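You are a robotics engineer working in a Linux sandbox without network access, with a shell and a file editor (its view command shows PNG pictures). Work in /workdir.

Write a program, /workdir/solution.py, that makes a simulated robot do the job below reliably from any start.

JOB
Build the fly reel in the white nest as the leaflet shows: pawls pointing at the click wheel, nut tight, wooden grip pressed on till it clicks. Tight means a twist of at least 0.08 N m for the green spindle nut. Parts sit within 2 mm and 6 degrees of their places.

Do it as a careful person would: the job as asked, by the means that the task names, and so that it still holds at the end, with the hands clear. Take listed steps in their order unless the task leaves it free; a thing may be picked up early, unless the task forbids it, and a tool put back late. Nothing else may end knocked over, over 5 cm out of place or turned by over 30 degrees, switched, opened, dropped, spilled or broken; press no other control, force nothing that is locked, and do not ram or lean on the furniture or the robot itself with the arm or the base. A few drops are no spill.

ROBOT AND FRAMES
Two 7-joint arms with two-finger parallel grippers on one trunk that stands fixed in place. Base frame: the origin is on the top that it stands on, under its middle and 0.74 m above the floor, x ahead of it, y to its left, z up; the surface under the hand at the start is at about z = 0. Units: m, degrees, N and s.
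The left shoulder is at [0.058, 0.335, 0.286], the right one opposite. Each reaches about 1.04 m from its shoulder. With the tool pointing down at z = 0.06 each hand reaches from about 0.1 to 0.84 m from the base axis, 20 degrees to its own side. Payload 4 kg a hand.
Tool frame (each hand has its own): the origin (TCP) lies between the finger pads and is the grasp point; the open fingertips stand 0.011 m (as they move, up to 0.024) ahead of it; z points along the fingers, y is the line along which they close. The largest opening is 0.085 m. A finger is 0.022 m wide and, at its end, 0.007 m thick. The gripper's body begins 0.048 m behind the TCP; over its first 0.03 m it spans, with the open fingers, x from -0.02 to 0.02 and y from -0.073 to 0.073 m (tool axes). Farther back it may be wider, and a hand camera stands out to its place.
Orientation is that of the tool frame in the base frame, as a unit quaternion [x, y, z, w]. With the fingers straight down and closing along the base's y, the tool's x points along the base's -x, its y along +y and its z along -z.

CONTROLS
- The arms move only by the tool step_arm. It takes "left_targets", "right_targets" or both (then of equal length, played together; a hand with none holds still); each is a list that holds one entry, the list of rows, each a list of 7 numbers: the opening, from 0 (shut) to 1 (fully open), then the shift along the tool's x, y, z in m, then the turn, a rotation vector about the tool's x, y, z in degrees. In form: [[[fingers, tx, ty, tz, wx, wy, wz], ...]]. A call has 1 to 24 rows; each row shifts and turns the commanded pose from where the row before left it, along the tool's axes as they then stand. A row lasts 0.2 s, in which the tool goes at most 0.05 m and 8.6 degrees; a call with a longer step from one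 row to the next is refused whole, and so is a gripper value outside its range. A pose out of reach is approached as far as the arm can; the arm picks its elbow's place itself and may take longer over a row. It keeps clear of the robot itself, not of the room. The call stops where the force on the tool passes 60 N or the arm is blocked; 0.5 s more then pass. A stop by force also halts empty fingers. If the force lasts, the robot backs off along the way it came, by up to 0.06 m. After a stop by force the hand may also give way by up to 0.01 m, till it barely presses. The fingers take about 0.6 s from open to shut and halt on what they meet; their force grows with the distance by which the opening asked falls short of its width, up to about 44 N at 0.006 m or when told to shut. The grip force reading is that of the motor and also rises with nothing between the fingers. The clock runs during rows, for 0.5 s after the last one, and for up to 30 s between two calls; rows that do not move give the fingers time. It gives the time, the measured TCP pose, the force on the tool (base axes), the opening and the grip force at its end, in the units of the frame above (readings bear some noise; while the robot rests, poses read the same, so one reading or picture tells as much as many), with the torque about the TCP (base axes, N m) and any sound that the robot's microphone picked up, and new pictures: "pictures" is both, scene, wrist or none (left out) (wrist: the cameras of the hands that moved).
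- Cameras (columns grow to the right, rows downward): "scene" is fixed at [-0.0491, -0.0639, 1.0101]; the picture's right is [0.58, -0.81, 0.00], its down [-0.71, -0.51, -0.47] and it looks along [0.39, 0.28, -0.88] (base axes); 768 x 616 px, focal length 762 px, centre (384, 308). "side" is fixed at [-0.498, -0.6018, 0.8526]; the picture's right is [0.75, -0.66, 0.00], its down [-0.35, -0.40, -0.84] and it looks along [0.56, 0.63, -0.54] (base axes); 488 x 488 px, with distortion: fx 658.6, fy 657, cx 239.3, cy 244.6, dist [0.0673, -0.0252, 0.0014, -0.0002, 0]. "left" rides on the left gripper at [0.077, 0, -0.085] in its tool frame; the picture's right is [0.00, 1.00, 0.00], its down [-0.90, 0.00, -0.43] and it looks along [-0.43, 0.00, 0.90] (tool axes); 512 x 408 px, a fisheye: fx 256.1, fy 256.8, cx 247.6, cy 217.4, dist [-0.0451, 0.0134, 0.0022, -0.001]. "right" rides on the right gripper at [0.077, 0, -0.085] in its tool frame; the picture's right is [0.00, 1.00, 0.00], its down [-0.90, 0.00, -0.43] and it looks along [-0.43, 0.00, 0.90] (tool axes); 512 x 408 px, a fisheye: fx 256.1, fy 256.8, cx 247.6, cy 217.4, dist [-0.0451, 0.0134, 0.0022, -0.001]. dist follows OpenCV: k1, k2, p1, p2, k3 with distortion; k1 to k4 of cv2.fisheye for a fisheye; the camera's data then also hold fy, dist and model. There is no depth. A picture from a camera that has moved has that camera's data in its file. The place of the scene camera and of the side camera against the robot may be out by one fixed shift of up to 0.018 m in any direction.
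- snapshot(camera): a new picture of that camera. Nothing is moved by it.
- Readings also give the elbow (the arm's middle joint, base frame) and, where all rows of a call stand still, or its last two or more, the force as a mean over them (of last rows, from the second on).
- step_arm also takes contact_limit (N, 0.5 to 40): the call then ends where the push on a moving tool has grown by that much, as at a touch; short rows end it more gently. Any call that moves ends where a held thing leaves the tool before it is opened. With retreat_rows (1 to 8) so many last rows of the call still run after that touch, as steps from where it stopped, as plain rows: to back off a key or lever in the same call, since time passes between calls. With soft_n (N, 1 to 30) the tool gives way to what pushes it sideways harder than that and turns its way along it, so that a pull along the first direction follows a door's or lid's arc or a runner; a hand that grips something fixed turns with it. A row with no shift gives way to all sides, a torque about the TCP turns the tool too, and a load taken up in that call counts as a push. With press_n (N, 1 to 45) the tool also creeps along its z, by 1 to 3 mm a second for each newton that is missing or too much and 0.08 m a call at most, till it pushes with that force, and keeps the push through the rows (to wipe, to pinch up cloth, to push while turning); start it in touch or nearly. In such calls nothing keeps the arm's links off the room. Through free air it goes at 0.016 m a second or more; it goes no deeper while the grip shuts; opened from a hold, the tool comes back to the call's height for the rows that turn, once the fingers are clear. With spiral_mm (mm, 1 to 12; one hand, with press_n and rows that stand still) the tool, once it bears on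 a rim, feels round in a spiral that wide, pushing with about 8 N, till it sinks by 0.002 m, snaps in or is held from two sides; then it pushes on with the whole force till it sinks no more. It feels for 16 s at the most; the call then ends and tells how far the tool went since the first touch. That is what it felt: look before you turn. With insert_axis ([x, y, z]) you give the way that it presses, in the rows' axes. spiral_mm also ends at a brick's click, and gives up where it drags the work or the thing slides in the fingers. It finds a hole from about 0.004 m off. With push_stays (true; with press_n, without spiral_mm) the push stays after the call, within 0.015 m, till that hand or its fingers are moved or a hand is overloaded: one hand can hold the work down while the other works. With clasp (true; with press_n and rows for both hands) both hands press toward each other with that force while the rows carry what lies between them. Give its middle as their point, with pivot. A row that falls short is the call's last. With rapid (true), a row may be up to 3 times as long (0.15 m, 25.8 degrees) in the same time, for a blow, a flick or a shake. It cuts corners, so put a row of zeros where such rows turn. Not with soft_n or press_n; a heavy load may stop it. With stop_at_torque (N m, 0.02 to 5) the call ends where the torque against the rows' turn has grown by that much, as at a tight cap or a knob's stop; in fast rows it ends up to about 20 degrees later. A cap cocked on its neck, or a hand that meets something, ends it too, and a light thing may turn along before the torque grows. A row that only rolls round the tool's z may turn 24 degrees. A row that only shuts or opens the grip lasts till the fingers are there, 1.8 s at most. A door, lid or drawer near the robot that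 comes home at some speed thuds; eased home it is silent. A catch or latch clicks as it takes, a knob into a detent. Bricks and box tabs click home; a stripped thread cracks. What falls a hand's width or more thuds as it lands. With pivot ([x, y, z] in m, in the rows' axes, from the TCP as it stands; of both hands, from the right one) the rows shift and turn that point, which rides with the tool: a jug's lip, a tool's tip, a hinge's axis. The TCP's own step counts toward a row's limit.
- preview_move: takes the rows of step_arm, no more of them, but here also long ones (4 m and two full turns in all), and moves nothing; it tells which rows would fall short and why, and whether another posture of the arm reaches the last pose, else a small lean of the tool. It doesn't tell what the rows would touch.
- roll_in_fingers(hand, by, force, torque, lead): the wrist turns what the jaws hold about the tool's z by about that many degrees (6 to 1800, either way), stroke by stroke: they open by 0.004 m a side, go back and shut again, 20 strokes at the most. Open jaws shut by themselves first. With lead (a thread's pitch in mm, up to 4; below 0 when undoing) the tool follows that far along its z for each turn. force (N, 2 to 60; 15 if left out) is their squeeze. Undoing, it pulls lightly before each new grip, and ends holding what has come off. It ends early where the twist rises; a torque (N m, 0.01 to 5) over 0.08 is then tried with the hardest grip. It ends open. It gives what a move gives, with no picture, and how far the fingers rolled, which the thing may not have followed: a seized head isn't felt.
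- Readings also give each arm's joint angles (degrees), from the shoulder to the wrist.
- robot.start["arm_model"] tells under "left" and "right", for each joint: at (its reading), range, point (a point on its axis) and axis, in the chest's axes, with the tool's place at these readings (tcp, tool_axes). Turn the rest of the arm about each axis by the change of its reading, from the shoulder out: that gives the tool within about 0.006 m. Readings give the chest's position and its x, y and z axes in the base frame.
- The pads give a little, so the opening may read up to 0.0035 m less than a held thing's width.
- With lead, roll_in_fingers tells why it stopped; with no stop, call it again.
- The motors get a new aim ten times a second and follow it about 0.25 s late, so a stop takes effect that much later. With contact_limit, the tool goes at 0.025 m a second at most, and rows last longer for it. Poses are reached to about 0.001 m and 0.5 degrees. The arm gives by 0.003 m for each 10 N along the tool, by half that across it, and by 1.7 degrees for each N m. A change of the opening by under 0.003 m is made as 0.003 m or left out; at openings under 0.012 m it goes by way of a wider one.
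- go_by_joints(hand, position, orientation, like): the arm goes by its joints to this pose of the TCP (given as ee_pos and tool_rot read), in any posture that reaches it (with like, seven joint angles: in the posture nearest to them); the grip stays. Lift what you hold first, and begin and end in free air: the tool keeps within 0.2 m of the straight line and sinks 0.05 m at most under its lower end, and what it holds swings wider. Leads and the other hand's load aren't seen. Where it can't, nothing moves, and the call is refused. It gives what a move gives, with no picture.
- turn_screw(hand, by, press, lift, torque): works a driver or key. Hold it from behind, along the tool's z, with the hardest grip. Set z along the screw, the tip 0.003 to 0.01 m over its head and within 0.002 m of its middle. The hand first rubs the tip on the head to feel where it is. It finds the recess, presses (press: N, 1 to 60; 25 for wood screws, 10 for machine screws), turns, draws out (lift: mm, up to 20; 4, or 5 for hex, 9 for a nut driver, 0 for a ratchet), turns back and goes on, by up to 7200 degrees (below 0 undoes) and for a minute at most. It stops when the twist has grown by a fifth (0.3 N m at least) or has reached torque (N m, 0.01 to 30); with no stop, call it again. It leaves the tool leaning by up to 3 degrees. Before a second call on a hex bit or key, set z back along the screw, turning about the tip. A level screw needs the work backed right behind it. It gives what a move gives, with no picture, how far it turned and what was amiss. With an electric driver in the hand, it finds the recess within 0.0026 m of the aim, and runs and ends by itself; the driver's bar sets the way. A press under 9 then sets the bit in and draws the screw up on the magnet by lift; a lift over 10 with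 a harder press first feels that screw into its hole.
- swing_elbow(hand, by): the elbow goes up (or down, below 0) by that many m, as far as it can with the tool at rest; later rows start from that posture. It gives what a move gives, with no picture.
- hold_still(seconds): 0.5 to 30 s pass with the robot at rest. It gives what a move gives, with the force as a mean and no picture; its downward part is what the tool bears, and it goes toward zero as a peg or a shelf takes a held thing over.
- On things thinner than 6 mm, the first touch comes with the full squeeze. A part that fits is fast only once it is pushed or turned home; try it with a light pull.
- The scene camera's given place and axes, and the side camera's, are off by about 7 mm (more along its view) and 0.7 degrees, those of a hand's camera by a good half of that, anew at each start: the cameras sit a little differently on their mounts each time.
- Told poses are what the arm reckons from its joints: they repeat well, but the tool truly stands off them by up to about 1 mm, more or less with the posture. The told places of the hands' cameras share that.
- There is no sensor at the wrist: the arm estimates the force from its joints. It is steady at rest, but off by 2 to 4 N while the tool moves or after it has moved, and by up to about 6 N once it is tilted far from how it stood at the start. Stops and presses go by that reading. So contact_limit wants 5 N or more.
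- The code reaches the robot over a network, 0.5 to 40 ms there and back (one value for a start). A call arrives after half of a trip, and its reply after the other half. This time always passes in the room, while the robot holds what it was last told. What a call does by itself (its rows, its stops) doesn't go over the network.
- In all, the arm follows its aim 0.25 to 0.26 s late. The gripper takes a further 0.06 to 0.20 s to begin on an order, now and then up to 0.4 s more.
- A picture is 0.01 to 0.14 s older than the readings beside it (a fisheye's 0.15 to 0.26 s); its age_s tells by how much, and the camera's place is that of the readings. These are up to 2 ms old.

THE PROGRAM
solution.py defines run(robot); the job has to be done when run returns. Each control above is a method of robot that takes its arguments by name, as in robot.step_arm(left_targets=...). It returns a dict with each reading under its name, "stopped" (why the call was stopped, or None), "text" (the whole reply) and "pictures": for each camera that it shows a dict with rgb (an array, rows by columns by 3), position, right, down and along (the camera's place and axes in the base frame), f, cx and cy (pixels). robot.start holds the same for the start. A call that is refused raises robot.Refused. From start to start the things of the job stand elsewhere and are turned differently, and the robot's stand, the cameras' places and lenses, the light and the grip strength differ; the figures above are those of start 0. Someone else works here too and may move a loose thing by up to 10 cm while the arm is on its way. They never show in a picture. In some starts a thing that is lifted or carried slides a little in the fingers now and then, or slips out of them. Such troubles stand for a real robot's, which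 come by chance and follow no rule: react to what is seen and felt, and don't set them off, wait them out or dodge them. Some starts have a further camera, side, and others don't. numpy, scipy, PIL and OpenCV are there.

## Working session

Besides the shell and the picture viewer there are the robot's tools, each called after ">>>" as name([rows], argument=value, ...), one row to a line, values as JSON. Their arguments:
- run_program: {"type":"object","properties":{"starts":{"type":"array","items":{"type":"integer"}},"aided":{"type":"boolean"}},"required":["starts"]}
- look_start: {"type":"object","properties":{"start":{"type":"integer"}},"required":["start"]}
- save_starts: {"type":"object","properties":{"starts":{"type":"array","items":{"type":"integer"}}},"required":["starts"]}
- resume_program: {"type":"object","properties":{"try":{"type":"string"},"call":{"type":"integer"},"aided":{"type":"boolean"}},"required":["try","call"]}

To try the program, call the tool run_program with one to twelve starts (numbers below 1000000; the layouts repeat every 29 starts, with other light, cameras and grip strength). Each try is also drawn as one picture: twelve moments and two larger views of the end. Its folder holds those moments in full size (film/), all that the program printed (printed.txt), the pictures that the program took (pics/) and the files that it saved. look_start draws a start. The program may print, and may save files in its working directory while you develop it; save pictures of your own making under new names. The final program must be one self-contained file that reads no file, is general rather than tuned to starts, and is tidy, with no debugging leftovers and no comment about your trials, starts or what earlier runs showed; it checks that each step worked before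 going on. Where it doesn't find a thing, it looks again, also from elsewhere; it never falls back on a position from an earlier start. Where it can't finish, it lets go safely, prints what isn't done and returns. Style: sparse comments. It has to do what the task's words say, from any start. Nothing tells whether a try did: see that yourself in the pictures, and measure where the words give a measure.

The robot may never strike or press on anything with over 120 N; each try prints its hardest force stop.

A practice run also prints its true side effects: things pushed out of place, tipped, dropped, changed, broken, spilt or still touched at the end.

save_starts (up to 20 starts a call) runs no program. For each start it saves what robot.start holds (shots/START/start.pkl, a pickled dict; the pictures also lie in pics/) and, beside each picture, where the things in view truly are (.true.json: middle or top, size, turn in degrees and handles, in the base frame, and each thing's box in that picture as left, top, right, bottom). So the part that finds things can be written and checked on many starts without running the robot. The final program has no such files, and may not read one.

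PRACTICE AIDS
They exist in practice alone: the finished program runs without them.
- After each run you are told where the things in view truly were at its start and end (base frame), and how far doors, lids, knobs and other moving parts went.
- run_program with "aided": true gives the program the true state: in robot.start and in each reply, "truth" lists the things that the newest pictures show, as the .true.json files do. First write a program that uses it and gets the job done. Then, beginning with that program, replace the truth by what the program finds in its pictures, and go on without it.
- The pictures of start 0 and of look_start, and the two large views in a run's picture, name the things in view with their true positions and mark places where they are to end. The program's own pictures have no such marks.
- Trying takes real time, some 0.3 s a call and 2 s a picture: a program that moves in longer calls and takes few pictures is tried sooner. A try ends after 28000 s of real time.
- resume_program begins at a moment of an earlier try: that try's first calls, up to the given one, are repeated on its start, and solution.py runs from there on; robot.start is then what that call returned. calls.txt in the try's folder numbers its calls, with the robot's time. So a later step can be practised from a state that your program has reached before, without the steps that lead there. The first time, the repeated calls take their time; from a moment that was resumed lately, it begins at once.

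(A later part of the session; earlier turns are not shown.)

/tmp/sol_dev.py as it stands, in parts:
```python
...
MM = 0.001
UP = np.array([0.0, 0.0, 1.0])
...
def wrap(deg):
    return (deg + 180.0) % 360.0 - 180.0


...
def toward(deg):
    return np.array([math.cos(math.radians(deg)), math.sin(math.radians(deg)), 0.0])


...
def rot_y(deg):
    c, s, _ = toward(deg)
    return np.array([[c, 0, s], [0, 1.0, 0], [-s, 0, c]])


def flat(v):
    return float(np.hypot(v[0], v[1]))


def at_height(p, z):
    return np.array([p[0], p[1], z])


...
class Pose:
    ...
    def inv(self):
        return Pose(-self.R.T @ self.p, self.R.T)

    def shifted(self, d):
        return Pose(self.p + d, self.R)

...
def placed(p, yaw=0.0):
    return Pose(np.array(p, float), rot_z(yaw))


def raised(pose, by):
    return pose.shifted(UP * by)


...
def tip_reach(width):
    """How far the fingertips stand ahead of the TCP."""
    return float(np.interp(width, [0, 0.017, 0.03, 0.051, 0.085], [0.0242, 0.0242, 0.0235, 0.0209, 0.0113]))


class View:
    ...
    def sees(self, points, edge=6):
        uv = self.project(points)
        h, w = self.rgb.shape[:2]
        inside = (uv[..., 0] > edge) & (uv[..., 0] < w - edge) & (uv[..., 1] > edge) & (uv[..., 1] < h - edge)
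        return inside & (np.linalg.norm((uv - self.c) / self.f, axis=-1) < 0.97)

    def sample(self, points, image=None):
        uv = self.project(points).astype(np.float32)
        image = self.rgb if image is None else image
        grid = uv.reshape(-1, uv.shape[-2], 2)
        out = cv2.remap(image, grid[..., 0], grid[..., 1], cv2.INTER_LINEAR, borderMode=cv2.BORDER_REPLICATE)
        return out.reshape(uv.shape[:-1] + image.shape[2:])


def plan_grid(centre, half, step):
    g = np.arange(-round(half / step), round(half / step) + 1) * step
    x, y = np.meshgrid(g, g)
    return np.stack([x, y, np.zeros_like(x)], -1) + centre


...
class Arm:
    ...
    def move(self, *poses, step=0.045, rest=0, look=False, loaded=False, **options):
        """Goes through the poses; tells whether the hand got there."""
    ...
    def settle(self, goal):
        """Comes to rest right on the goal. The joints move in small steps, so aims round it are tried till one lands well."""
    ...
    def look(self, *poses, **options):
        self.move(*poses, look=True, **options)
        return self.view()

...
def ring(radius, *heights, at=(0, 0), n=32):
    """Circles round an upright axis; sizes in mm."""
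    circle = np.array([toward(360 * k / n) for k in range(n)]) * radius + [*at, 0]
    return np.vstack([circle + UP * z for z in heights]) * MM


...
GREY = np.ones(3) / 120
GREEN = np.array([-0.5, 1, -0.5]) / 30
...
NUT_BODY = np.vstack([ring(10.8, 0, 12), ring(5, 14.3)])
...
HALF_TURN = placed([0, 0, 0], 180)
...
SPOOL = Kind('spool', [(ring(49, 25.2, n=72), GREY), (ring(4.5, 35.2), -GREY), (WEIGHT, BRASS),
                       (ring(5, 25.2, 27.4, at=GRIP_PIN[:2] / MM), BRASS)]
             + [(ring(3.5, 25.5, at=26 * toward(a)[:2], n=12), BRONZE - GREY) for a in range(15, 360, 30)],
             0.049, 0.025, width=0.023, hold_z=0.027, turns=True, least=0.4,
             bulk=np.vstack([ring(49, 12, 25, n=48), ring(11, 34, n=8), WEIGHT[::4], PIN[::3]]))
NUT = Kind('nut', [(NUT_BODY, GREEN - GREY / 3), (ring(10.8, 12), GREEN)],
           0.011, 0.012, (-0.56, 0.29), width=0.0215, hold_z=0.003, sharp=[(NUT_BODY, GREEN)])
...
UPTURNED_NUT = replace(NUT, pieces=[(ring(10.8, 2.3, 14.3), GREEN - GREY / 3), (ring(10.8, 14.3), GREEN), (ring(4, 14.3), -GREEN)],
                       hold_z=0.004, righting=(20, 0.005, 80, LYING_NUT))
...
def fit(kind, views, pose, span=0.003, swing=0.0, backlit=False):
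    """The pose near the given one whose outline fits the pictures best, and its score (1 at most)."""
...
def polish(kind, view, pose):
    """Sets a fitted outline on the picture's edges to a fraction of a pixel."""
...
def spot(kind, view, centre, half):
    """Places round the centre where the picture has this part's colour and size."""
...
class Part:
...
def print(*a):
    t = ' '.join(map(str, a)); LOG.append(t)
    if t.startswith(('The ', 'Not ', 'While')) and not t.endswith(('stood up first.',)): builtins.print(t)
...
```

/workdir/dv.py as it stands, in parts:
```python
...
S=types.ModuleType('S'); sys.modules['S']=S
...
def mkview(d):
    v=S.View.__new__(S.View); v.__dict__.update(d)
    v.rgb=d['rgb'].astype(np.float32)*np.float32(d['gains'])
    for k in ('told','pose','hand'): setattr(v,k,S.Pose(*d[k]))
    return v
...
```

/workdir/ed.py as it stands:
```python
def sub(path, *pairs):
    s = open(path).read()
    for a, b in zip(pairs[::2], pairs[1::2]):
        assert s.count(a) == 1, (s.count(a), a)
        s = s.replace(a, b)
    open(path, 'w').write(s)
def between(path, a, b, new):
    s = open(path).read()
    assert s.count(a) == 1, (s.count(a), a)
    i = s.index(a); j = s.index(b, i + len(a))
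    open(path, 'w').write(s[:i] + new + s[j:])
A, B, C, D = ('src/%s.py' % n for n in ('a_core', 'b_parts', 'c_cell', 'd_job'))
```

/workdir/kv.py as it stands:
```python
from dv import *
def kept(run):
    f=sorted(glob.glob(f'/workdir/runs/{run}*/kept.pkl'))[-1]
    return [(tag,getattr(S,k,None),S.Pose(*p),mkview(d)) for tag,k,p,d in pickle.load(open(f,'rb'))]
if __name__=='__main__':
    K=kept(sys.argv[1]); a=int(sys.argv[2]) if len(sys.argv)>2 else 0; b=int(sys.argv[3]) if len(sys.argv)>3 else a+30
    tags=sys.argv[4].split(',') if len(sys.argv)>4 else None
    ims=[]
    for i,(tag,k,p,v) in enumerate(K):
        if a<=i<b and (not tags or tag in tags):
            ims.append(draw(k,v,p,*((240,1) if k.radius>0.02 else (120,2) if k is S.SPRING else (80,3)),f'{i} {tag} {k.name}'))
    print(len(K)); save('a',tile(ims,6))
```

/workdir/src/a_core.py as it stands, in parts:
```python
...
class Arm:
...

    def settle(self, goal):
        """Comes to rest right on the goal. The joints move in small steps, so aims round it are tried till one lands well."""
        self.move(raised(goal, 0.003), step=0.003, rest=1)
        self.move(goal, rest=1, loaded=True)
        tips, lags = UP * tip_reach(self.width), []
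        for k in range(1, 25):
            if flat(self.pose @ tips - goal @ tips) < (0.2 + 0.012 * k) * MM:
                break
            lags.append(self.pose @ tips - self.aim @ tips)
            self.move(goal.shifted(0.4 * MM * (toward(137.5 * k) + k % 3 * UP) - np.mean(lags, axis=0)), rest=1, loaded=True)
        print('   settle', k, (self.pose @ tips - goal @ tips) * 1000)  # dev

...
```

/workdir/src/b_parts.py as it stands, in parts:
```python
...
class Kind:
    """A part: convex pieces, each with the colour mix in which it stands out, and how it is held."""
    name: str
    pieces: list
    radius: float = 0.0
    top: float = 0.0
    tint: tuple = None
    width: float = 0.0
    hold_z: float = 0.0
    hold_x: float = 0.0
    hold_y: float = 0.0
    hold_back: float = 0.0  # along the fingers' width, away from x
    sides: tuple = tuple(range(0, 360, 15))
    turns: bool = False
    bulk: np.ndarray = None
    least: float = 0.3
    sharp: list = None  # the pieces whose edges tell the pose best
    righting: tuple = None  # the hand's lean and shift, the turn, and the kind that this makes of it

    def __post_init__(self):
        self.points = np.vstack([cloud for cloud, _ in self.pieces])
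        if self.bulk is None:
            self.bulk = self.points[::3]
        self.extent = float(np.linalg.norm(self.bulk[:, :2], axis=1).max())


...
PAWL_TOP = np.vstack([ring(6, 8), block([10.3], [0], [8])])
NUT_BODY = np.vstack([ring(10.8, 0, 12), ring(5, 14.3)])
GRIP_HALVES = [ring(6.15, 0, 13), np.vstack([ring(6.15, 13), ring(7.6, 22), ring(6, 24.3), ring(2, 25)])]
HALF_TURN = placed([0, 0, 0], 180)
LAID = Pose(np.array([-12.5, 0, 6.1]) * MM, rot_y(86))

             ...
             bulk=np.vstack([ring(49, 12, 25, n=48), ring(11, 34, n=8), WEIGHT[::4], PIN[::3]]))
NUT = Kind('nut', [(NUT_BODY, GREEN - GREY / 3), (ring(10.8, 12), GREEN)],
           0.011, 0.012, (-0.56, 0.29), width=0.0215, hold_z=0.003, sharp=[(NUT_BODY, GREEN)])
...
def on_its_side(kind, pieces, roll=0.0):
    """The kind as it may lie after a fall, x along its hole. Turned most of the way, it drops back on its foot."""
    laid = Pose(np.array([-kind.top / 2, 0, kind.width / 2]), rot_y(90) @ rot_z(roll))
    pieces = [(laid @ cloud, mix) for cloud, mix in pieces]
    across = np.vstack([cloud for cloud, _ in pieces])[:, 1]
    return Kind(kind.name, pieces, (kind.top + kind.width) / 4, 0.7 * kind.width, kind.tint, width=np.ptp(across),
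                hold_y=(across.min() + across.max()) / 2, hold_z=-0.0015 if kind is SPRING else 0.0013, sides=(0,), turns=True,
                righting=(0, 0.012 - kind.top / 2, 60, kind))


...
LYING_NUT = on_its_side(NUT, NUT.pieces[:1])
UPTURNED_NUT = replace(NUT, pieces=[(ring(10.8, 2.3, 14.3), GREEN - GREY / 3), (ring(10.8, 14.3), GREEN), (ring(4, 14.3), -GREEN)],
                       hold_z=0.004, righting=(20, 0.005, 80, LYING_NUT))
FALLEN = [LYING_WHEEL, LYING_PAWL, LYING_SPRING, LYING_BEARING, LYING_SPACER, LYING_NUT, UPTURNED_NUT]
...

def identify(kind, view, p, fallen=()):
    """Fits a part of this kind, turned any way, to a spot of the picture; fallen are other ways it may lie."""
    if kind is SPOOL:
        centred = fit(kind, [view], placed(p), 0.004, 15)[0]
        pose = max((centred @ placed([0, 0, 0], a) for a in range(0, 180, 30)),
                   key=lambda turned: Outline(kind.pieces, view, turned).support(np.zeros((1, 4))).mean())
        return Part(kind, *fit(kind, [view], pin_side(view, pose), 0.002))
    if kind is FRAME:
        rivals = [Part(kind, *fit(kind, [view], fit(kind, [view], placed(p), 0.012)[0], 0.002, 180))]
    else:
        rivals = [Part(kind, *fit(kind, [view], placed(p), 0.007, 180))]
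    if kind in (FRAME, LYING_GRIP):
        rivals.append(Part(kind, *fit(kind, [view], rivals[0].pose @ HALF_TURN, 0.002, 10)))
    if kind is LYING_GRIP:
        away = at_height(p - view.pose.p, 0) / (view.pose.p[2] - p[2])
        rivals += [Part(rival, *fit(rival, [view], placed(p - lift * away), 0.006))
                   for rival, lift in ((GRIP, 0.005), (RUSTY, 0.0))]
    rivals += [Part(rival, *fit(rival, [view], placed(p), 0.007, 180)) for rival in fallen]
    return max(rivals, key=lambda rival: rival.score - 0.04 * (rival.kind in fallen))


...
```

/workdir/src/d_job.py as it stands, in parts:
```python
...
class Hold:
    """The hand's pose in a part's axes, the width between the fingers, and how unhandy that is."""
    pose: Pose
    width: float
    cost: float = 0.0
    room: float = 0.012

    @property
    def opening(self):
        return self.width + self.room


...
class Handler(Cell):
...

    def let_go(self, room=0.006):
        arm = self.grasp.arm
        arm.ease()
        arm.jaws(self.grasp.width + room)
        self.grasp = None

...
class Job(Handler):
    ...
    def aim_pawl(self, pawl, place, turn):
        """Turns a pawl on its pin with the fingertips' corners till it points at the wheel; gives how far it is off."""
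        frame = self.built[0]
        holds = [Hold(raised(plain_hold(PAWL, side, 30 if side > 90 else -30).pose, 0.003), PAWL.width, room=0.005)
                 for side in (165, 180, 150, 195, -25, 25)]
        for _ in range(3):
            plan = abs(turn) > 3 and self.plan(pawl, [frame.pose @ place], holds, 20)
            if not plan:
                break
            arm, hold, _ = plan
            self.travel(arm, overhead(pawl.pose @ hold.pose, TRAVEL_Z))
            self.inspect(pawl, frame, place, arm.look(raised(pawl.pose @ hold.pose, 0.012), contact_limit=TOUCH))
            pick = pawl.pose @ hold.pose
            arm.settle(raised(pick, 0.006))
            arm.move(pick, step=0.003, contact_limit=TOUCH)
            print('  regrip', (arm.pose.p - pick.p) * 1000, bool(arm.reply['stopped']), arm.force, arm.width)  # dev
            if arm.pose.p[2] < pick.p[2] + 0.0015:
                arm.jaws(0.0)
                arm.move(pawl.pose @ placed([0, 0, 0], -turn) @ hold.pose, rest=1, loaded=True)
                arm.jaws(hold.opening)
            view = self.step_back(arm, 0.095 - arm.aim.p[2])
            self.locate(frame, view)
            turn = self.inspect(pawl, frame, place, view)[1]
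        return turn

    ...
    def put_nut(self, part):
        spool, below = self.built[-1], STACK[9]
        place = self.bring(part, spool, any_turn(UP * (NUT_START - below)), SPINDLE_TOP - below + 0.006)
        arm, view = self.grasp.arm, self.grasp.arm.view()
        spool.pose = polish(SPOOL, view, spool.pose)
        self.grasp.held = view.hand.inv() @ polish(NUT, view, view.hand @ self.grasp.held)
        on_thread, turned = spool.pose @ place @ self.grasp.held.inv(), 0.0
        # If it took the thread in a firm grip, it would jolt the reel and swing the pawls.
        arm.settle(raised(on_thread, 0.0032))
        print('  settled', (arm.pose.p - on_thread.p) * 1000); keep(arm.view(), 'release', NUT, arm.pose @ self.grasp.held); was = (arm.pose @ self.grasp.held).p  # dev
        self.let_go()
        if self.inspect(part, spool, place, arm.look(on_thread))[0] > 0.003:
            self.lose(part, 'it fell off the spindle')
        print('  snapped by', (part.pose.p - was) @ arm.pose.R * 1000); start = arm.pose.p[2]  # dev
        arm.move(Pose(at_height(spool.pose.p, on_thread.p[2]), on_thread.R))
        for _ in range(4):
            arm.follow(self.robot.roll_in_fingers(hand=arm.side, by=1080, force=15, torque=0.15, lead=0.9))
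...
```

```bash
cd /workdir && python3 - <<'E'
from ed import *
between(A,'    def settle(self, goal):','    @property\n    def wrist_over','')
sub(B,"NUT_BODY = np.vstack([ring(10.8, 0, 12), ring(5, 14.3)])","NUT_BODY = np.vstack([ring(7.5, 0), ring(10.8, 2.5, 11.3), ring(5, 13.7)])",
"(ring(10.8, 12), GREEN)]","(ring(10.8, 11.3), GREEN)]",
"LAID = Pose(","UPSIDE_DOWN = Pose(UP * 14.6 * MM, rot_y(180))\nLAID = Pose(",
"    righting: tuple = None","    laid: Pose = field(default_factory=lambda: placed([0, 0, 0]))  # the upright part's axes\n    righting: tuple = None",
"                righting=(0, 0.012","                laid=laid, righting=(0, 0.012",
"""[(ring(10.8, 2.3, 14.3), GREEN - GREY / 3), (ring(10.8, 14.3), GREEN), (ring(4, 14.3), -GREEN)],
                       hold_z=0.004, righting""","""[(UPSIDE_DOWN @ NUT_BODY, GREEN - GREY / 3), (ring(10.8, 12.1), GREEN)],
                       hold_z=0.004, laid=UPSIDE_DOWN, righting""",
"def identify(kind",'''def hole_shade(view, foot):
    """How light the middle of the nut's underside is against the collar round it."""
    shifts = plan_grid(0, 1.6 * MM, 0.8 * MM).reshape(-1, 1, 3)
    hole, collar = (view.sample(foot @ (ring(r, 0, n=16) + shifts))[..., 1] + 5 for r in (1.3, 5.5))
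    return float((hole.mean(1) / np.percentile(collar, 25, axis=1)).min())


def way_round(nut, view):
    """The nut as sighted or end for end, by whether its hole shows."""
    kind = {NUT: UPTURNED_NUT, UPTURNED_NUT: NUT}.get(nut.kind, nut.kind)
    other = Part(kind, *fit(kind, [view], nut.pose @ HALF_TURN, 0.003, 12))
    facing, averted = sorted((nut, other), key=lambda way: ((way.pose @ way.kind.laid).inv() @ view.pose.p)[2])
    return facing if hole_shade(view, facing.pose @ facing.kind.laid) < 0.6 else averted


def identify(kind''',
"    return max(rivals, key=lambda rival: rival.score - 0.04 * (rival.kind in fallen))\n","""    best = max(rivals, key=lambda rival: rival.score - 0.04 * (rival.kind in fallen))
    return way_round(best, view) if kind is NUT and fallen else best
""")
sub(D,"    def let_go(self",'''    def settle(self, arm, goal, mark):
        """Sets the hand right on the goal, going by a part in view. The joints move by jerks, so aims round it are tried."""
        arm.move(raised(goal, 0.003), step=0.003, rest=1)
        tips, shift, lags = UP * tip_reach(arm.width), np.zeros(3), []
        for k in range(30):
            view = arm.look(goal.shifted(shift), loaded=True)
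            seen = polish(mark.kind, view, fit(mark.kind, [view], mark.pose, 0.0015)[0])
            off = view.hand @ tips - goal @ tips - seen.p + mark.pose.p
            if flat(off) < (0.25 + 0.01 * k) * MM:
                break
            lags.append(off - shift)
            shift = 0.5 * MM * (toward(137.5 * k) + k % 3 * UP) - np.mean(lags, axis=0)
        print('   settle', k, off * 1000)  # dev

    def let_go(self''',"arm.settle(raised(pick, 0.006))","self.settle(arm, raised(pick, 0.006), pawl)","arm.settle(raised(on_thread, 0.0032))","self.settle(arm, raised(on_thread, 0.0032), spool)",
"        spool.pose = polish(SPOOL, view, spool.pose)\n","")
E
cat > t.py <<'E'
from kv import *
import collections
G=collections.defaultdict(list)
for d in sorted(glob.glob('runs/0[4-9]*_start*'))[int(sys.argv[1])::2]:
    if not os.path.exists(d+'/kept.pkl'): continue
    for i,(tag,k,p,v) in enumerate(pickle.load(open(d+'/kept.pkl','rb'))):
        if tag=='survey' or tag in('take','down') and 'NUT' in k:
            T=[t for t in v.get('truth') or [] if t['name']=='green spindle nut' and 0<t['centre'][2]<0.013]
            if not T: continue
            t=T[0]; v=mkview(v); c=S.at_height(t['centre'],0)
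            if not v.sees(c,20): continue
            sp=[q for kk in (S.NUT,S.LYING_NUT,S.UPTURNED_NUT) for q in S.spot(kk,v,c,0.014)]
            if not sp: G[tag,int(round(t['tilt']/90)),'none'].append(0); continue
            b=max((S.identify(S.NUT,v,q,[S.LYING_NUT,S.UPTURNED_NUT]) for q in sp),key=lambda b:b.score)
            name={S.NUT:'up',S.LYING_NUT:'lying',S.UPTURNED_NUT:'down'}[b.kind]
            if b.kind is S.LYING_NUT:
                print(d[5:],i,tag,t['yaw'],round(S.wrap(b.pose.yaw-t['yaw'])),round(b.score,2),round(S.hole_shade(v,b.pose@b.kind.laid),2),((b.pose@b.kind.laid).inv()@v.pose.p).round(2)); h=0
            else: h=S.hole_shade(v,S.fit(S.UPTURNED_NUT,[v],b.pose,0.003)[0]@S.UPSIDE_DOWN)
            G[tag,int(round(t['tilt']/90)),name].append(round(h,2))
for k,v in sorted(G.items()): print(k,len(v),sorted(v)[:5],max(v))
E
python3 t.py 0 > /tmp/f1 2>&1 & python3 t.py 1; wait; cat /tmp/f1
```

```text
047_start66 81 take 124.0 -174 0.48 0.98 [-0.12  0.01  0.08]
047_start70 38 survey 26.0 32 0.71 1.03 [-0.28  0.01  0.32]
047_start70 39 survey 26.0 43 0.73 0.96 [-0.3   0.01  0.27]
047_start70 44 survey 26.0 -71 0.73 0.97 [-0.3  -0.03  0.22]
047_start70 48 survey 26.0 33 0.72 1.05 [-0.28  0.    0.32]
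047_start70 49 survey 26.0 38 0.74 0.94 [-0.3   0.04  0.27]
050_start73 8 survey -118.0 164 0.65 0.87 [-0.29 -0.04  0.25]
050_start73 9 survey -118.0 164 0.68 0.99 [-0.31 -0.01  0.18]
050_start73 11 survey -118.0 46 0.73 0.98 [-0.32 -0.02  0.31]
050_start73 44 survey -118.0 36 0.75 1.06 [-0.32  0.02  0.32]
050_start73 47 survey -118.0 155 0.67 0.91 [-0.29  0.    0.25]
050_start73 48 survey -118.0 163 0.66 0.99 [-0.31 -0.01  0.18]
050_start73 60 survey -118.0 50 0.73 0.96 [-0.32 -0.05  0.31]
050_start73 63 survey -118.0 163 0.66 0.91 [-0.29 -0.03  0.25]
050_start73 64 survey -118.0 165 0.66 0.96 [-0.31 -0.01  0.18]
050_start73 88 survey -118.0 155 0.65 0.93 [-0.29  0.    0.25]
050_start73 89 survey -118.0 164 0.69 1.0 [-0.31 -0.01  0.18]
050_start73 91 survey -118.0 40 0.72 1.04 [-0.32  0.    0.32]
050_start73 106 survey -118.0 37 0.73 1.05 [-0.32  0.02  0.32]
050_start73 109 survey -118.0 158 0.64 0.91 [-0.29 -0.01  0.25]
050_start73 110 survey -118.0 163 0.66 1.0 [-0.31 -0.01  0.18]
050_start73 126 survey -118.0 34 0.72 1.04 [-0.32  0.04  0.31]
050_start73 129 survey -118.0 152 0.68 0.97 [-0.29  0.01  0.25]
050_start73 130 survey -118.0 164 0.64 0.99 [-0.31 -0.01  0.18]
050_start73 140 survey -118.0 156 0.68 0.91 [-0.29 -0.    0.25]
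050_start73 141 survey -118.0 160 0.71 1.04 [-0.31  0.01  0.18]
050_start73 143 survey -118.0 40 0.75 1.04 [-0.32  0.01  0.32]
050_start73 157 survey -118.0 38 0.72 1.02 [-0.32  0.01  0.31]
050_start73 160 survey -118.0 158 0.68 0.91 [-0.29 -0.01  0.25]
050_start73 161 survey -118.0 161 0.65 1.04 [-0.31 -0.    0.18]
050_start73 165 survey -118.0 156 0.66 0.97 [-0.29 -0.    0.25]
050_start73 166 survey -118.0 164 0.64 0.99 [-0.31 -0.01  0.18]
050_start73 168 survey -118.0 36 0.7 1.05 [-0.32  0.03  0.31]
050_start73 181 survey -118.0 156 0.67 0.95 [-0.29 -0.    0.25]
050_start73 182 survey -118.0 160 0.68 1.01 [-0.31  0.    0.18]
050_start73 184 survey -118.0 42 0.71 1.02 [-0.32 -0.    0.31]
050_start73 188 survey -118.0 37 0.73 1.06 [-0.32  0.02  0.31]
050_start73 191 survey -118.0 158 0.66 0.96 [-0.29 -0.01  0.25]
050_start73 192 survey -118.0 164 0.68 1.04 [-0.31 -0.01  0.18]
050_start73 193 survey -118.0 -172 0.65 0.91 [-0.22 -0.14  0.23]
050_start73 194 survey -118.0 155 0.64 1.0 [-0.24  0.02  0.2 ]
050_start73 200 survey -118.0 22 0.67 1.1 [-0.27  0.18  0.29]
050_start73 201 survey -118.0 77 0.63 1.0 [-0.27  0.02  0.19]
050_start73 202 survey -118.0 59 0.69 1.02 [-0.25  0.23  0.26]
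050_start73 203 survey -118.0 101 0.66 0.97 [-0.24  0.19  0.29]
050_start73 204 survey -118.0 144 0.67 1.13 [-0.26 -0.03  0.19]
050_start75 12 survey 30.0 -110 0.82 1.03 [-0.32  0.01  0.34]
050_start75 39 survey 30.0 -112 0.86 1.06 [-0.32  0.03  0.34]
050_start75 49 survey 30.0 -110 0.84 1.02 [-0.32  0.01  0.34]
050_start75 53 survey 30.0 9 0.73 0.94 [-0.25 -0.    0.19]
050_start75 60 survey 30.0 -95 0.77 1.06 [-0.27  0.01  0.36]
050_start75 62 survey 30.0 -80 0.75 0.95 [-0.25  0.19  0.35]
050_start75 63 survey 30.0 11 0.78 1.21 [-0.25 -0.21  0.33]
050_start75 64 survey 30.0 -17 0.77 1.22 [-0.27 -0.01  0.2 ]
050_start75 67 survey 30.0 -107 0.81 1.03 [-0.32  0.    0.34]
050_start75 75 survey 30.0 12 0.77 0.92 [-0.25 -0.02  0.19]
050_start75 76 survey 30.0 -26 0.78 1.21 [-0.27  0.02  0.2 ]
050_start75 78 survey 30.0 -88 0.77 0.94 [-0.27 -0.03  0.36]
050_start75 80 survey 30.0 -87 0.76 1.01 [-0.25  0.23  0.32]
050_start75 81 survey 30.0 -57 0.8 1.04 [-0.24  0.22  0.32]
050_start75 83 survey 30.0 -105 0.85 0.97 [-0.32 -0.01  0.34]
050_start75 87 survey 30.0 7 0.71 0.95 [-0.25  0.    0.19]
050_start75 94 survey 30.0 -96 0.78 0.97 [-0.27  0.02  0.36]
050_start75 96 survey 30.0 -88 0.78 1.08 [-0.24  0.23  0.32]
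050_start75 97 survey 30.0 -58 0.77 1.01 [-0.25  0.23  0.32]
050_start75 98 survey 30.0 -26 0.78 1.17 [-0.27  0.02  0.2 ]
050_start75 101 survey 30.0 -109 0.85 1.0 [-0.32  0.01  0.34]
050_start75 109 survey 30.0 10 0.77 0.95 [-0.25 -0.01  0.19]
050_start75 110 survey 30.0 -26 0.75 1.2 [-0.27  0.02  0.2 ]
050_start75 112 survey 30.0 -87 0.77 0.97 [-0.27 -0.04  0.36]
050_start75 114 survey 30.0 -88 0.75 1.02 [-0.25  0.23  0.32]
050_start75 115 survey 30.0 -56 0.78 0.98 [-0.25  0.21  0.33]
050_start75 117 survey 30.0 -106 0.84 1.02 [-0.32 -0.01  0.34]
050_start75 121 survey 30.0 12 0.72 0.91 [-0.25 -0.02  0.19]
050_start75 128 survey 30.0 -95 0.81 1.04 [-0.27  0.01  0.36]
050_start75 130 survey 30.0 -46 0.74 0.9 [-0.25 -0.04  0.39]
050_start75 131 survey 30.0 -61 0.78 1.06 [-0.25  0.24  0.31]
050_start75 132 survey 30.0 -27 0.74 1.14 [-0.27  0.02  0.19]
050_start75 138 survey 30.0 -110 0.86 1.07 [-0.32  0.02  0.34]
050_start75 146 survey 30.0 13 0.71 0.92 [-0.25 -0.02  0.18]
050_start75 147 survey 30.0 -14 0.75 1.16 [-0.27 -0.02  0.19]
050_start75 149 survey 30.0 -90 0.78 0.98 [-0.27 -0.02  0.36]
050_start75 151 survey 30.0 -87 0.81 1.11 [-0.25  0.23  0.32]
050_start75 152 survey 30.0 -53 0.77 0.97 [-0.24  0.2   0.34]
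050_start75 168 survey 30.0 -110 0.86 1.03 [-0.32  0.02  0.34]
050_start75 176 survey 30.0 8 0.74 0.97 [-0.25 -0.    0.19]
050_start75 177 survey 30.0 -12 0.78 1.14 [-0.27 -0.03  0.2 ]
050_start75 179 survey 30.0 -90 0.76 0.99 [-0.27 -0.02  0.36]
050_start75 181 survey 30.0 -88 0.75 1.13 [-0.25  0.23  0.32]
050_start75 182 survey 30.0 -61 0.78 0.98 [-0.25  0.24  0.31]
051_start74 32 survey -89.0 146 0.68 0.92 [-0.29 -0.03  0.34]
051_start74 33 survey -89.0 150 0.7 0.89 [-0.31 -0.02  0.27]
051_start74 35 survey -89.0 20 0.77 1.01 [-0.32  0.02  0.23]
051_start76 67 survey 75.0 -133 0.76 0.93 [-0.31 -0.03  0.29]
051_start76 71 survey 75.0 -32 0.76 0.96 [-0.31  0.    0.24]
051_start76 74 survey 75.0 -33 0.78 0.96 [-0.31  0.01  0.24]
051_start76 76 survey 75.0 -136 0.8 0.96 [-0.31 -0.02  0.29]
051_start76 84 survey 75.0 -35 0.76 0.97 [-0.31  0.01  0.24]
051_start76 86 survey 75.0 -139 0.84 0.99 [-0.31 -0.01  0.29]
051_start76 91 survey 75.0 -143 0.8 0.96 [-0.31  0.01  0.29]
051_start76 94 survey 75.0 -17 0.38 0.82 [-0.29 -0.11  0.3 ]
051_start76 95 survey 75.0 -36 0.77 0.97 [-0.31  0.02  0.24]
051_start76 100 survey 75.0 -13 0.39 0.77 [-0.29 -0.13  0.29]
051_start76 101 survey 75.0 -32 0.78 0.95 [-0.31  0.    0.24]
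051_start76 103 survey 75.0 -139 0.8 0.96 [-0.31 -0.    0.29]
052_start70 42 survey 26.0 26 0.74 1.05 [-0.28  0.03  0.32]
052_start70 43 survey 26.0 39 0.74 0.97 [-0.3   0.03  0.27]
052_start70 44 survey 26.0 -76 0.73 1.01 [-0.3  -0.01  0.22]
052_start83 28 survey 177.0 -90 0.63 1.12 [-0.3  -0.06  0.28]
052_start83 29 survey 177.0 -95 0.62 1.08 [-0.32 -0.03  0.29]
052_start86 65 survey -88.0 -180 0.55 1.0 [-0.29 -0.18  0.3 ]
052_start86 66 survey -88.0 140 0.57 0.93 [-0.31  0.    0.33]
052_start86 68 survey -88.0 33 0.68 0.95 [-0.32  0.03  0.22]
052_start86 72 survey -88.0 53 0.63 0.97 [-0.25 -0.01  0.21]
052_start86 74 survey -88.0 121 0.62 1.16 [-0.23 -0.01  0.25]
052_start86 76 survey -88.0 103 0.54 1.33 [-0.24  0.21  0.28]
052_start86 84 survey -88.0 170 0.59 0.96 [-0.29 -0.12  0.33]
052_start86 85 survey -88.0 171 0.61 1.01 [-0.31 -0.16  0.29]
052_start86 87 survey -88.0 37 0.7 0.93 [-0.32  0.01  0.22]
052_start86 91 survey -88.0 52 0.65 0.95 [-0.25 -0.01  0.21]
052_start86 92 survey -88.0 109 0.61 1.23 [-0.25  0.01  0.18]
052_start86 93 survey -88.0 127 0.61 1.09 [-0.23 -0.03  0.24]
052_start86 95 survey -88.0 101 0.61 1.24 [-0.24  0.22  0.27]
052_start86 97 survey -88.0 92 0.59 1.15 [-0.26  0.18  0.27]
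052_start86 98 survey -88.0 27 0.69 1.06 [-0.25  0.23  0.29]
055_start88 72 take -112.0 60 0.52 0.98 [-0.12  0.    0.08]
057_start91 38 survey 69.0 -153 0.43 1.0 [-0.29  0.03  0.31]
057_start91 39 survey 69.0 -159 0.63 1.02 [-0.31 -0.02  0.28]
('down', 0, 'up') 2 [1.16, 1.18] 1.18
('survey', 0, 'lying') 126 [0, 0, 0, 0, 0] 0
('survey', 0, 'none') 18 [0, 0, 0, 0, 0] 0
('survey', 0, 'up') 66 [0.95, 0.98, 1.0, 1.03, 1.04] 1.35
('take', 0, 'lying') 2 [0, 0] 0
('take', 0, 'up') 47 [0.91, 0.97, 0.97, 0.98, 0.99] 1.36
044_start63 1 survey -83.0 -19 0.67 1.05 [-0.32  0.01  0.33]
045_start59 92 take -112.0 73 0.49 0.93 [-0.13 -0.01  0.08]
045_start61 34 survey -96.0 4 0.63 1.0 [-0.28  0.01  0.33]
045_start61 35 survey -96.0 -23 0.62 1.04 [-0.3   0.07  0.35]
045_start61 87 survey -96.0 11 0.6 1.01 [-0.28 -0.03  0.33]
045_start61 88 survey -96.0 -12 0.62 1.01 [-0.3   0.01  0.35]
045_start63 9 survey -83.0 3 0.69 1.08 [-0.3  -0.01  0.31]
045_start63 10 survey -83.0 -24 0.68 1.01 [-0.32  0.03  0.32]
045_start63 74 survey -83.0 -4 0.68 1.03 [-0.3   0.03  0.31]
045_start63 75 survey -83.0 -16 0.7 1.02 [-0.32 -0.01  0.33]
045_start65 15 survey -84.0 -38 0.58 1.04 [-0.29  0.01  0.25]
045_start65 17 survey -84.0 -90 0.59 0.97 [-0.31 -0.01  0.25]
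045_start65 20 survey -84.0 -65 0.56 1.01 [-0.24  0.04  0.28]
045_start65 21 survey -84.0 -31 0.43 1.02 [-0.24 -0.21  0.08]
045_start65 26 survey -84.0 -149 0.54 1.02 [-0.27  0.01  0.2 ]
045_start65 28 survey -84.0 -43 0.58 1.03 [-0.26  0.    0.27]
045_start65 81 survey -84.0 -34 0.63 1.02 [-0.29 -0.    0.25]
045_start65 83 survey -84.0 -95 0.63 1.0 [-0.31  0.01  0.25]
045_start65 85 survey -84.0 -158 0.58 1.01 [-0.3  -0.02  0.26]
047_start65 42 survey -84.0 -36 0.61 1.02 [-0.29  0.    0.25]
047_start65 44 survey -84.0 -96 0.66 0.97 [-0.31  0.01  0.24]
047_start65 54 survey -84.0 -34 0.62 1.03 [-0.29 -0.    0.25]
047_start65 56 survey -84.0 -88 0.62 1.01 [-0.31 -0.02  0.24]
047_start67 19 survey 73.0 -14 0.59 1.03 [-0.29 -0.    0.32]
047_start67 20 survey 73.0 4 0.6 0.99 [-0.32 -0.    0.28]
047_start67 26 survey 73.0 -21 0.58 1.0 [-0.29  0.04  0.32]
047_start67 27 survey 73.0 3 0.61 1.0 [-0.31  0.    0.28]
047_start67 38 survey 73.0 -11 0.61 1.0 [-0.29 -0.02  0.32]
047_start67 39 survey 73.0 -1 0.61 0.96 [-0.32  0.02  0.28]
047_start69 80 survey -170.0 95 0.83 1.03 [-0.31 -0.03  0.28]
047_start69 83 survey -170.0 -151 0.73 0.9 [-0.29  0.01  0.27]
047_start69 84 survey -170.0 -129 0.71 1.02 [-0.31 -0.01  0.19]
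050_start67 8 survey 73.0 -22 0.58 0.99 [-0.29  0.05  0.32]
050_start67 9 survey 73.0 6 0.6 1.01 [-0.32 -0.01  0.28]
050_start67 42 survey 73.0 -20 0.58 1.0 [-0.29  0.04  0.32]
050_start67 43 survey 73.0 5 0.59 0.98 [-0.32 -0.01  0.28]
050_start67 72 survey 73.0 -22 0.57 0.99 [-0.29  0.04  0.32]
050_start67 73 survey 73.0 -5 0.6 0.95 [-0.32  0.04  0.28]
050_start67 76 survey 73.0 -14 0.6 1.04 [-0.29  0.    0.32]
050_start67 77 survey 73.0 3 0.6 0.97 [-0.32  0.    0.28]
050_start67 88 survey 73.0 -11 0.58 1.01 [-0.29 -0.02  0.32]
050_start67 89 survey 73.0 7 0.64 1.0 [-0.32 -0.02  0.28]
050_start67 103 survey 73.0 -14 0.62 1.01 [-0.29 -0.    0.32]
050_start67 104 survey 73.0 4 0.58 1.0 [-0.32 -0.    0.28]
050_start67 116 survey 73.0 -14 0.61 1.04 [-0.27  0.    0.24]
050_start67 130 survey 73.0 -16 0.63 1.0 [-0.29  0.01  0.32]
050_start67 131 survey 73.0 3 0.61 0.96 [-0.32  0.    0.28]
050_start67 143 survey 73.0 -14 0.64 1.03 [-0.27  0.    0.24]
050_start74 14 survey -89.0 148 0.67 0.97 [-0.29 -0.04  0.34]
050_start74 15 survey -89.0 143 0.69 0.91 [-0.31  0.01  0.27]
050_start74 17 survey -89.0 24 0.78 1.0 [-0.32  0.    0.23]
050_start74 21 survey -89.0 34 0.71 1.03 [-0.25  0.01  0.21]
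050_start74 24 survey -89.0 -177 0.66 1.16 [-0.23 -0.25  0.26]
050_start74 25 survey -89.0 141 0.67 0.98 [-0.25  0.01  0.28]
050_start74 27 survey -89.0 130 0.68 0.98 [-0.26 -0.02  0.26]
050_start74 28 survey -89.0 13 0.5 1.39 [-0.25  0.33  0.28]
050_start74 30 survey -89.0 91 0.67 1.05 [-0.27 -0.02  0.18]
050_start74 31 survey -89.0 127 0.68 0.98 [-0.25 -0.22  0.3 ]
051_start73 44 survey -118.0 39 0.75 1.03 [-0.32  0.01  0.32]
051_start73 47 survey -118.0 152 0.68 0.95 [-0.29  0.01  0.25]
051_start73 48 survey -118.0 164 0.67 1.03 [-0.31 -0.01  0.18]
051_start73 97 take -118.0 103 0.52 0.98 [-0.1 -0.   0.1]
051_start75 8 survey 30.0 -108 0.82 0.97 [-0.32  0.    0.34]
051_start79 73 survey 4.0 62 0.64 0.96 [-0.29 -0.    0.35]
051_start79 74 survey 4.0 63 0.62 0.94 [-0.31  0.05  0.3 ]
052_start85 55 survey -27.0 -72 0.71 1.08 [-0.31  0.02  0.33]
053_start76 1 take 75.0 16 0.48 1.11 [-0.12  0.01  0.08]
055_start86 7 survey -88.0 114 0.58 1.11 [-0.29  0.2   0.3 ]
055_start86 8 survey -88.0 143 0.61 0.97 [-0.31 -0.01  0.34]
055_start86 10 survey -88.0 42 0.69 0.95 [-0.32 -0.    0.22]
055_start86 85 take -88.0 139 0.61 1.07 [-0.13  0.01  0.14]
057_start89 46 survey -92.0 116 0.32 1.07 [-0.29  0.12  0.33]
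057_start89 47 survey -92.0 156 0.76 0.97 [-0.31 -0.02  0.27]
057_start89 49 survey -92.0 18 0.74 0.98 [-0.32  0.01  0.21]
057_start92 74 survey 51.0 -91 0.66 1.07 [-0.31 -0.15  0.19]
057_start92 75 survey 51.0 -92 0.59 0.97 [-0.31  0.    0.06]
057_start92 77 survey 51.0 89 0.65 1.01 [-0.3  -0.26  0.06]
057_start92 78 survey 51.0 91 0.6 1.08 [-0.32 -0.21  0.05]
057_start92 79 take 51.0 88 0.46 0.97 [-0.17  0.01  0.08]
057_start92 80 take 51.0 -90 0.5 1.06 [-0.17 -0.01  0.08]
057_start92 81 take 51.0 89 0.49 1.02 [-0.17  0.    0.08]
057_start92 82 take 51.0 90 0.52 0.48 [-0.17  0.01 -0.07]
057_start92 84 survey 51.0 88 0.64 0.59 [-0.31  0.15 -0.18]
057_start92 85 survey 51.0 -90 0.56 1.02 [-0.31 -0.    0.06]
057_start92 87 survey 51.0 88 0.64 1.0 [-0.3  -0.26  0.06]
057_start92 88 survey 51.0 89 0.61 1.03 [-0.32 -0.21  0.06]
057_start92 89 survey 51.0 90 0.66 0.92 [-0.23 -0.29  0.04]
057_start92 90 survey 51.0 91 0.58 0.98 [-0.25 -0.23  0.05]
057_start92 92 survey 51.0 -94 0.62 1.04 [-0.24 -0.11  0.19]
057_start92 93 survey 51.0 -92 0.57 1.07 [-0.24  0.04  0.05]
057_start92 94 survey 51.0 90 0.63 0.45 [-0.22 -0.14 -0.1 ]
057_start92 96 survey 51.0 92 0.64 0.52 [-0.26  0.12 -0.23]
057_start92 97 survey 51.0 91 0.6 0.44 [-0.26 -0.04 -0.11]
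057_start92 98 survey 51.0 -90 0.67 1.17 [-0.24  0.15  0.24]
057_start92 100 survey 51.0 -88 0.64 0.94 [-0.27  0.19  0.05]
057_start92 101 take 51.0 88 0.53 0.56 [-0.17 -0.01 -0.07]
057_start92 102 take 51.0 91 0.49 0.94 [-0.17 -0.01  0.08]
057_start92 103 take 51.0 90 0.54 0.58 [-0.17 -0.01 -0.07]
057_start92 104 take 51.0 91 0.53 0.38 [-0.12  0.01 -0.07]
057_start95 56 survey 124.0 -87 0.42 0.9 [-0.29 -0.04  0.28]
057_start95 57 survey 124.0 -78 0.74 0.98 [-0.31 -0.01  0.2 ]
057_start95 59 survey 124.0 155 0.82 1.02 [-0.32  0.04  0.31]
('down', 0, 'up') 2 [0.92, 1.0] 1.0
('down', 2, 'down') 1 [0.31] 0.31
('survey', 0, 'lying') 73 [0, 0, 0, 0, 0] 0
('survey', 0, 'none') 19 [0, 0, 0, 0, 0] 0
('survey', 0, 'up') 111 [0.91, 0.96, 0.97, 0.97, 0.97] 1.53
('survey', 1, 'lying') 17 [0, 0, 0, 0, 0] 0
('survey', 1, 'none') 2 [0, 0] 0
('take', 0, 'lying') 4 [0, 0, 0, 0] 0
('take', 0, 'up') 48 [0.9, 0.91, 0.97, 0.97, 0.98] 1.42
('take', 1, 'lying') 8 [0, 0, 0, 0, 0] 0
('take', 2, 'down') 2 [0.1, 0.15] 0.15
```

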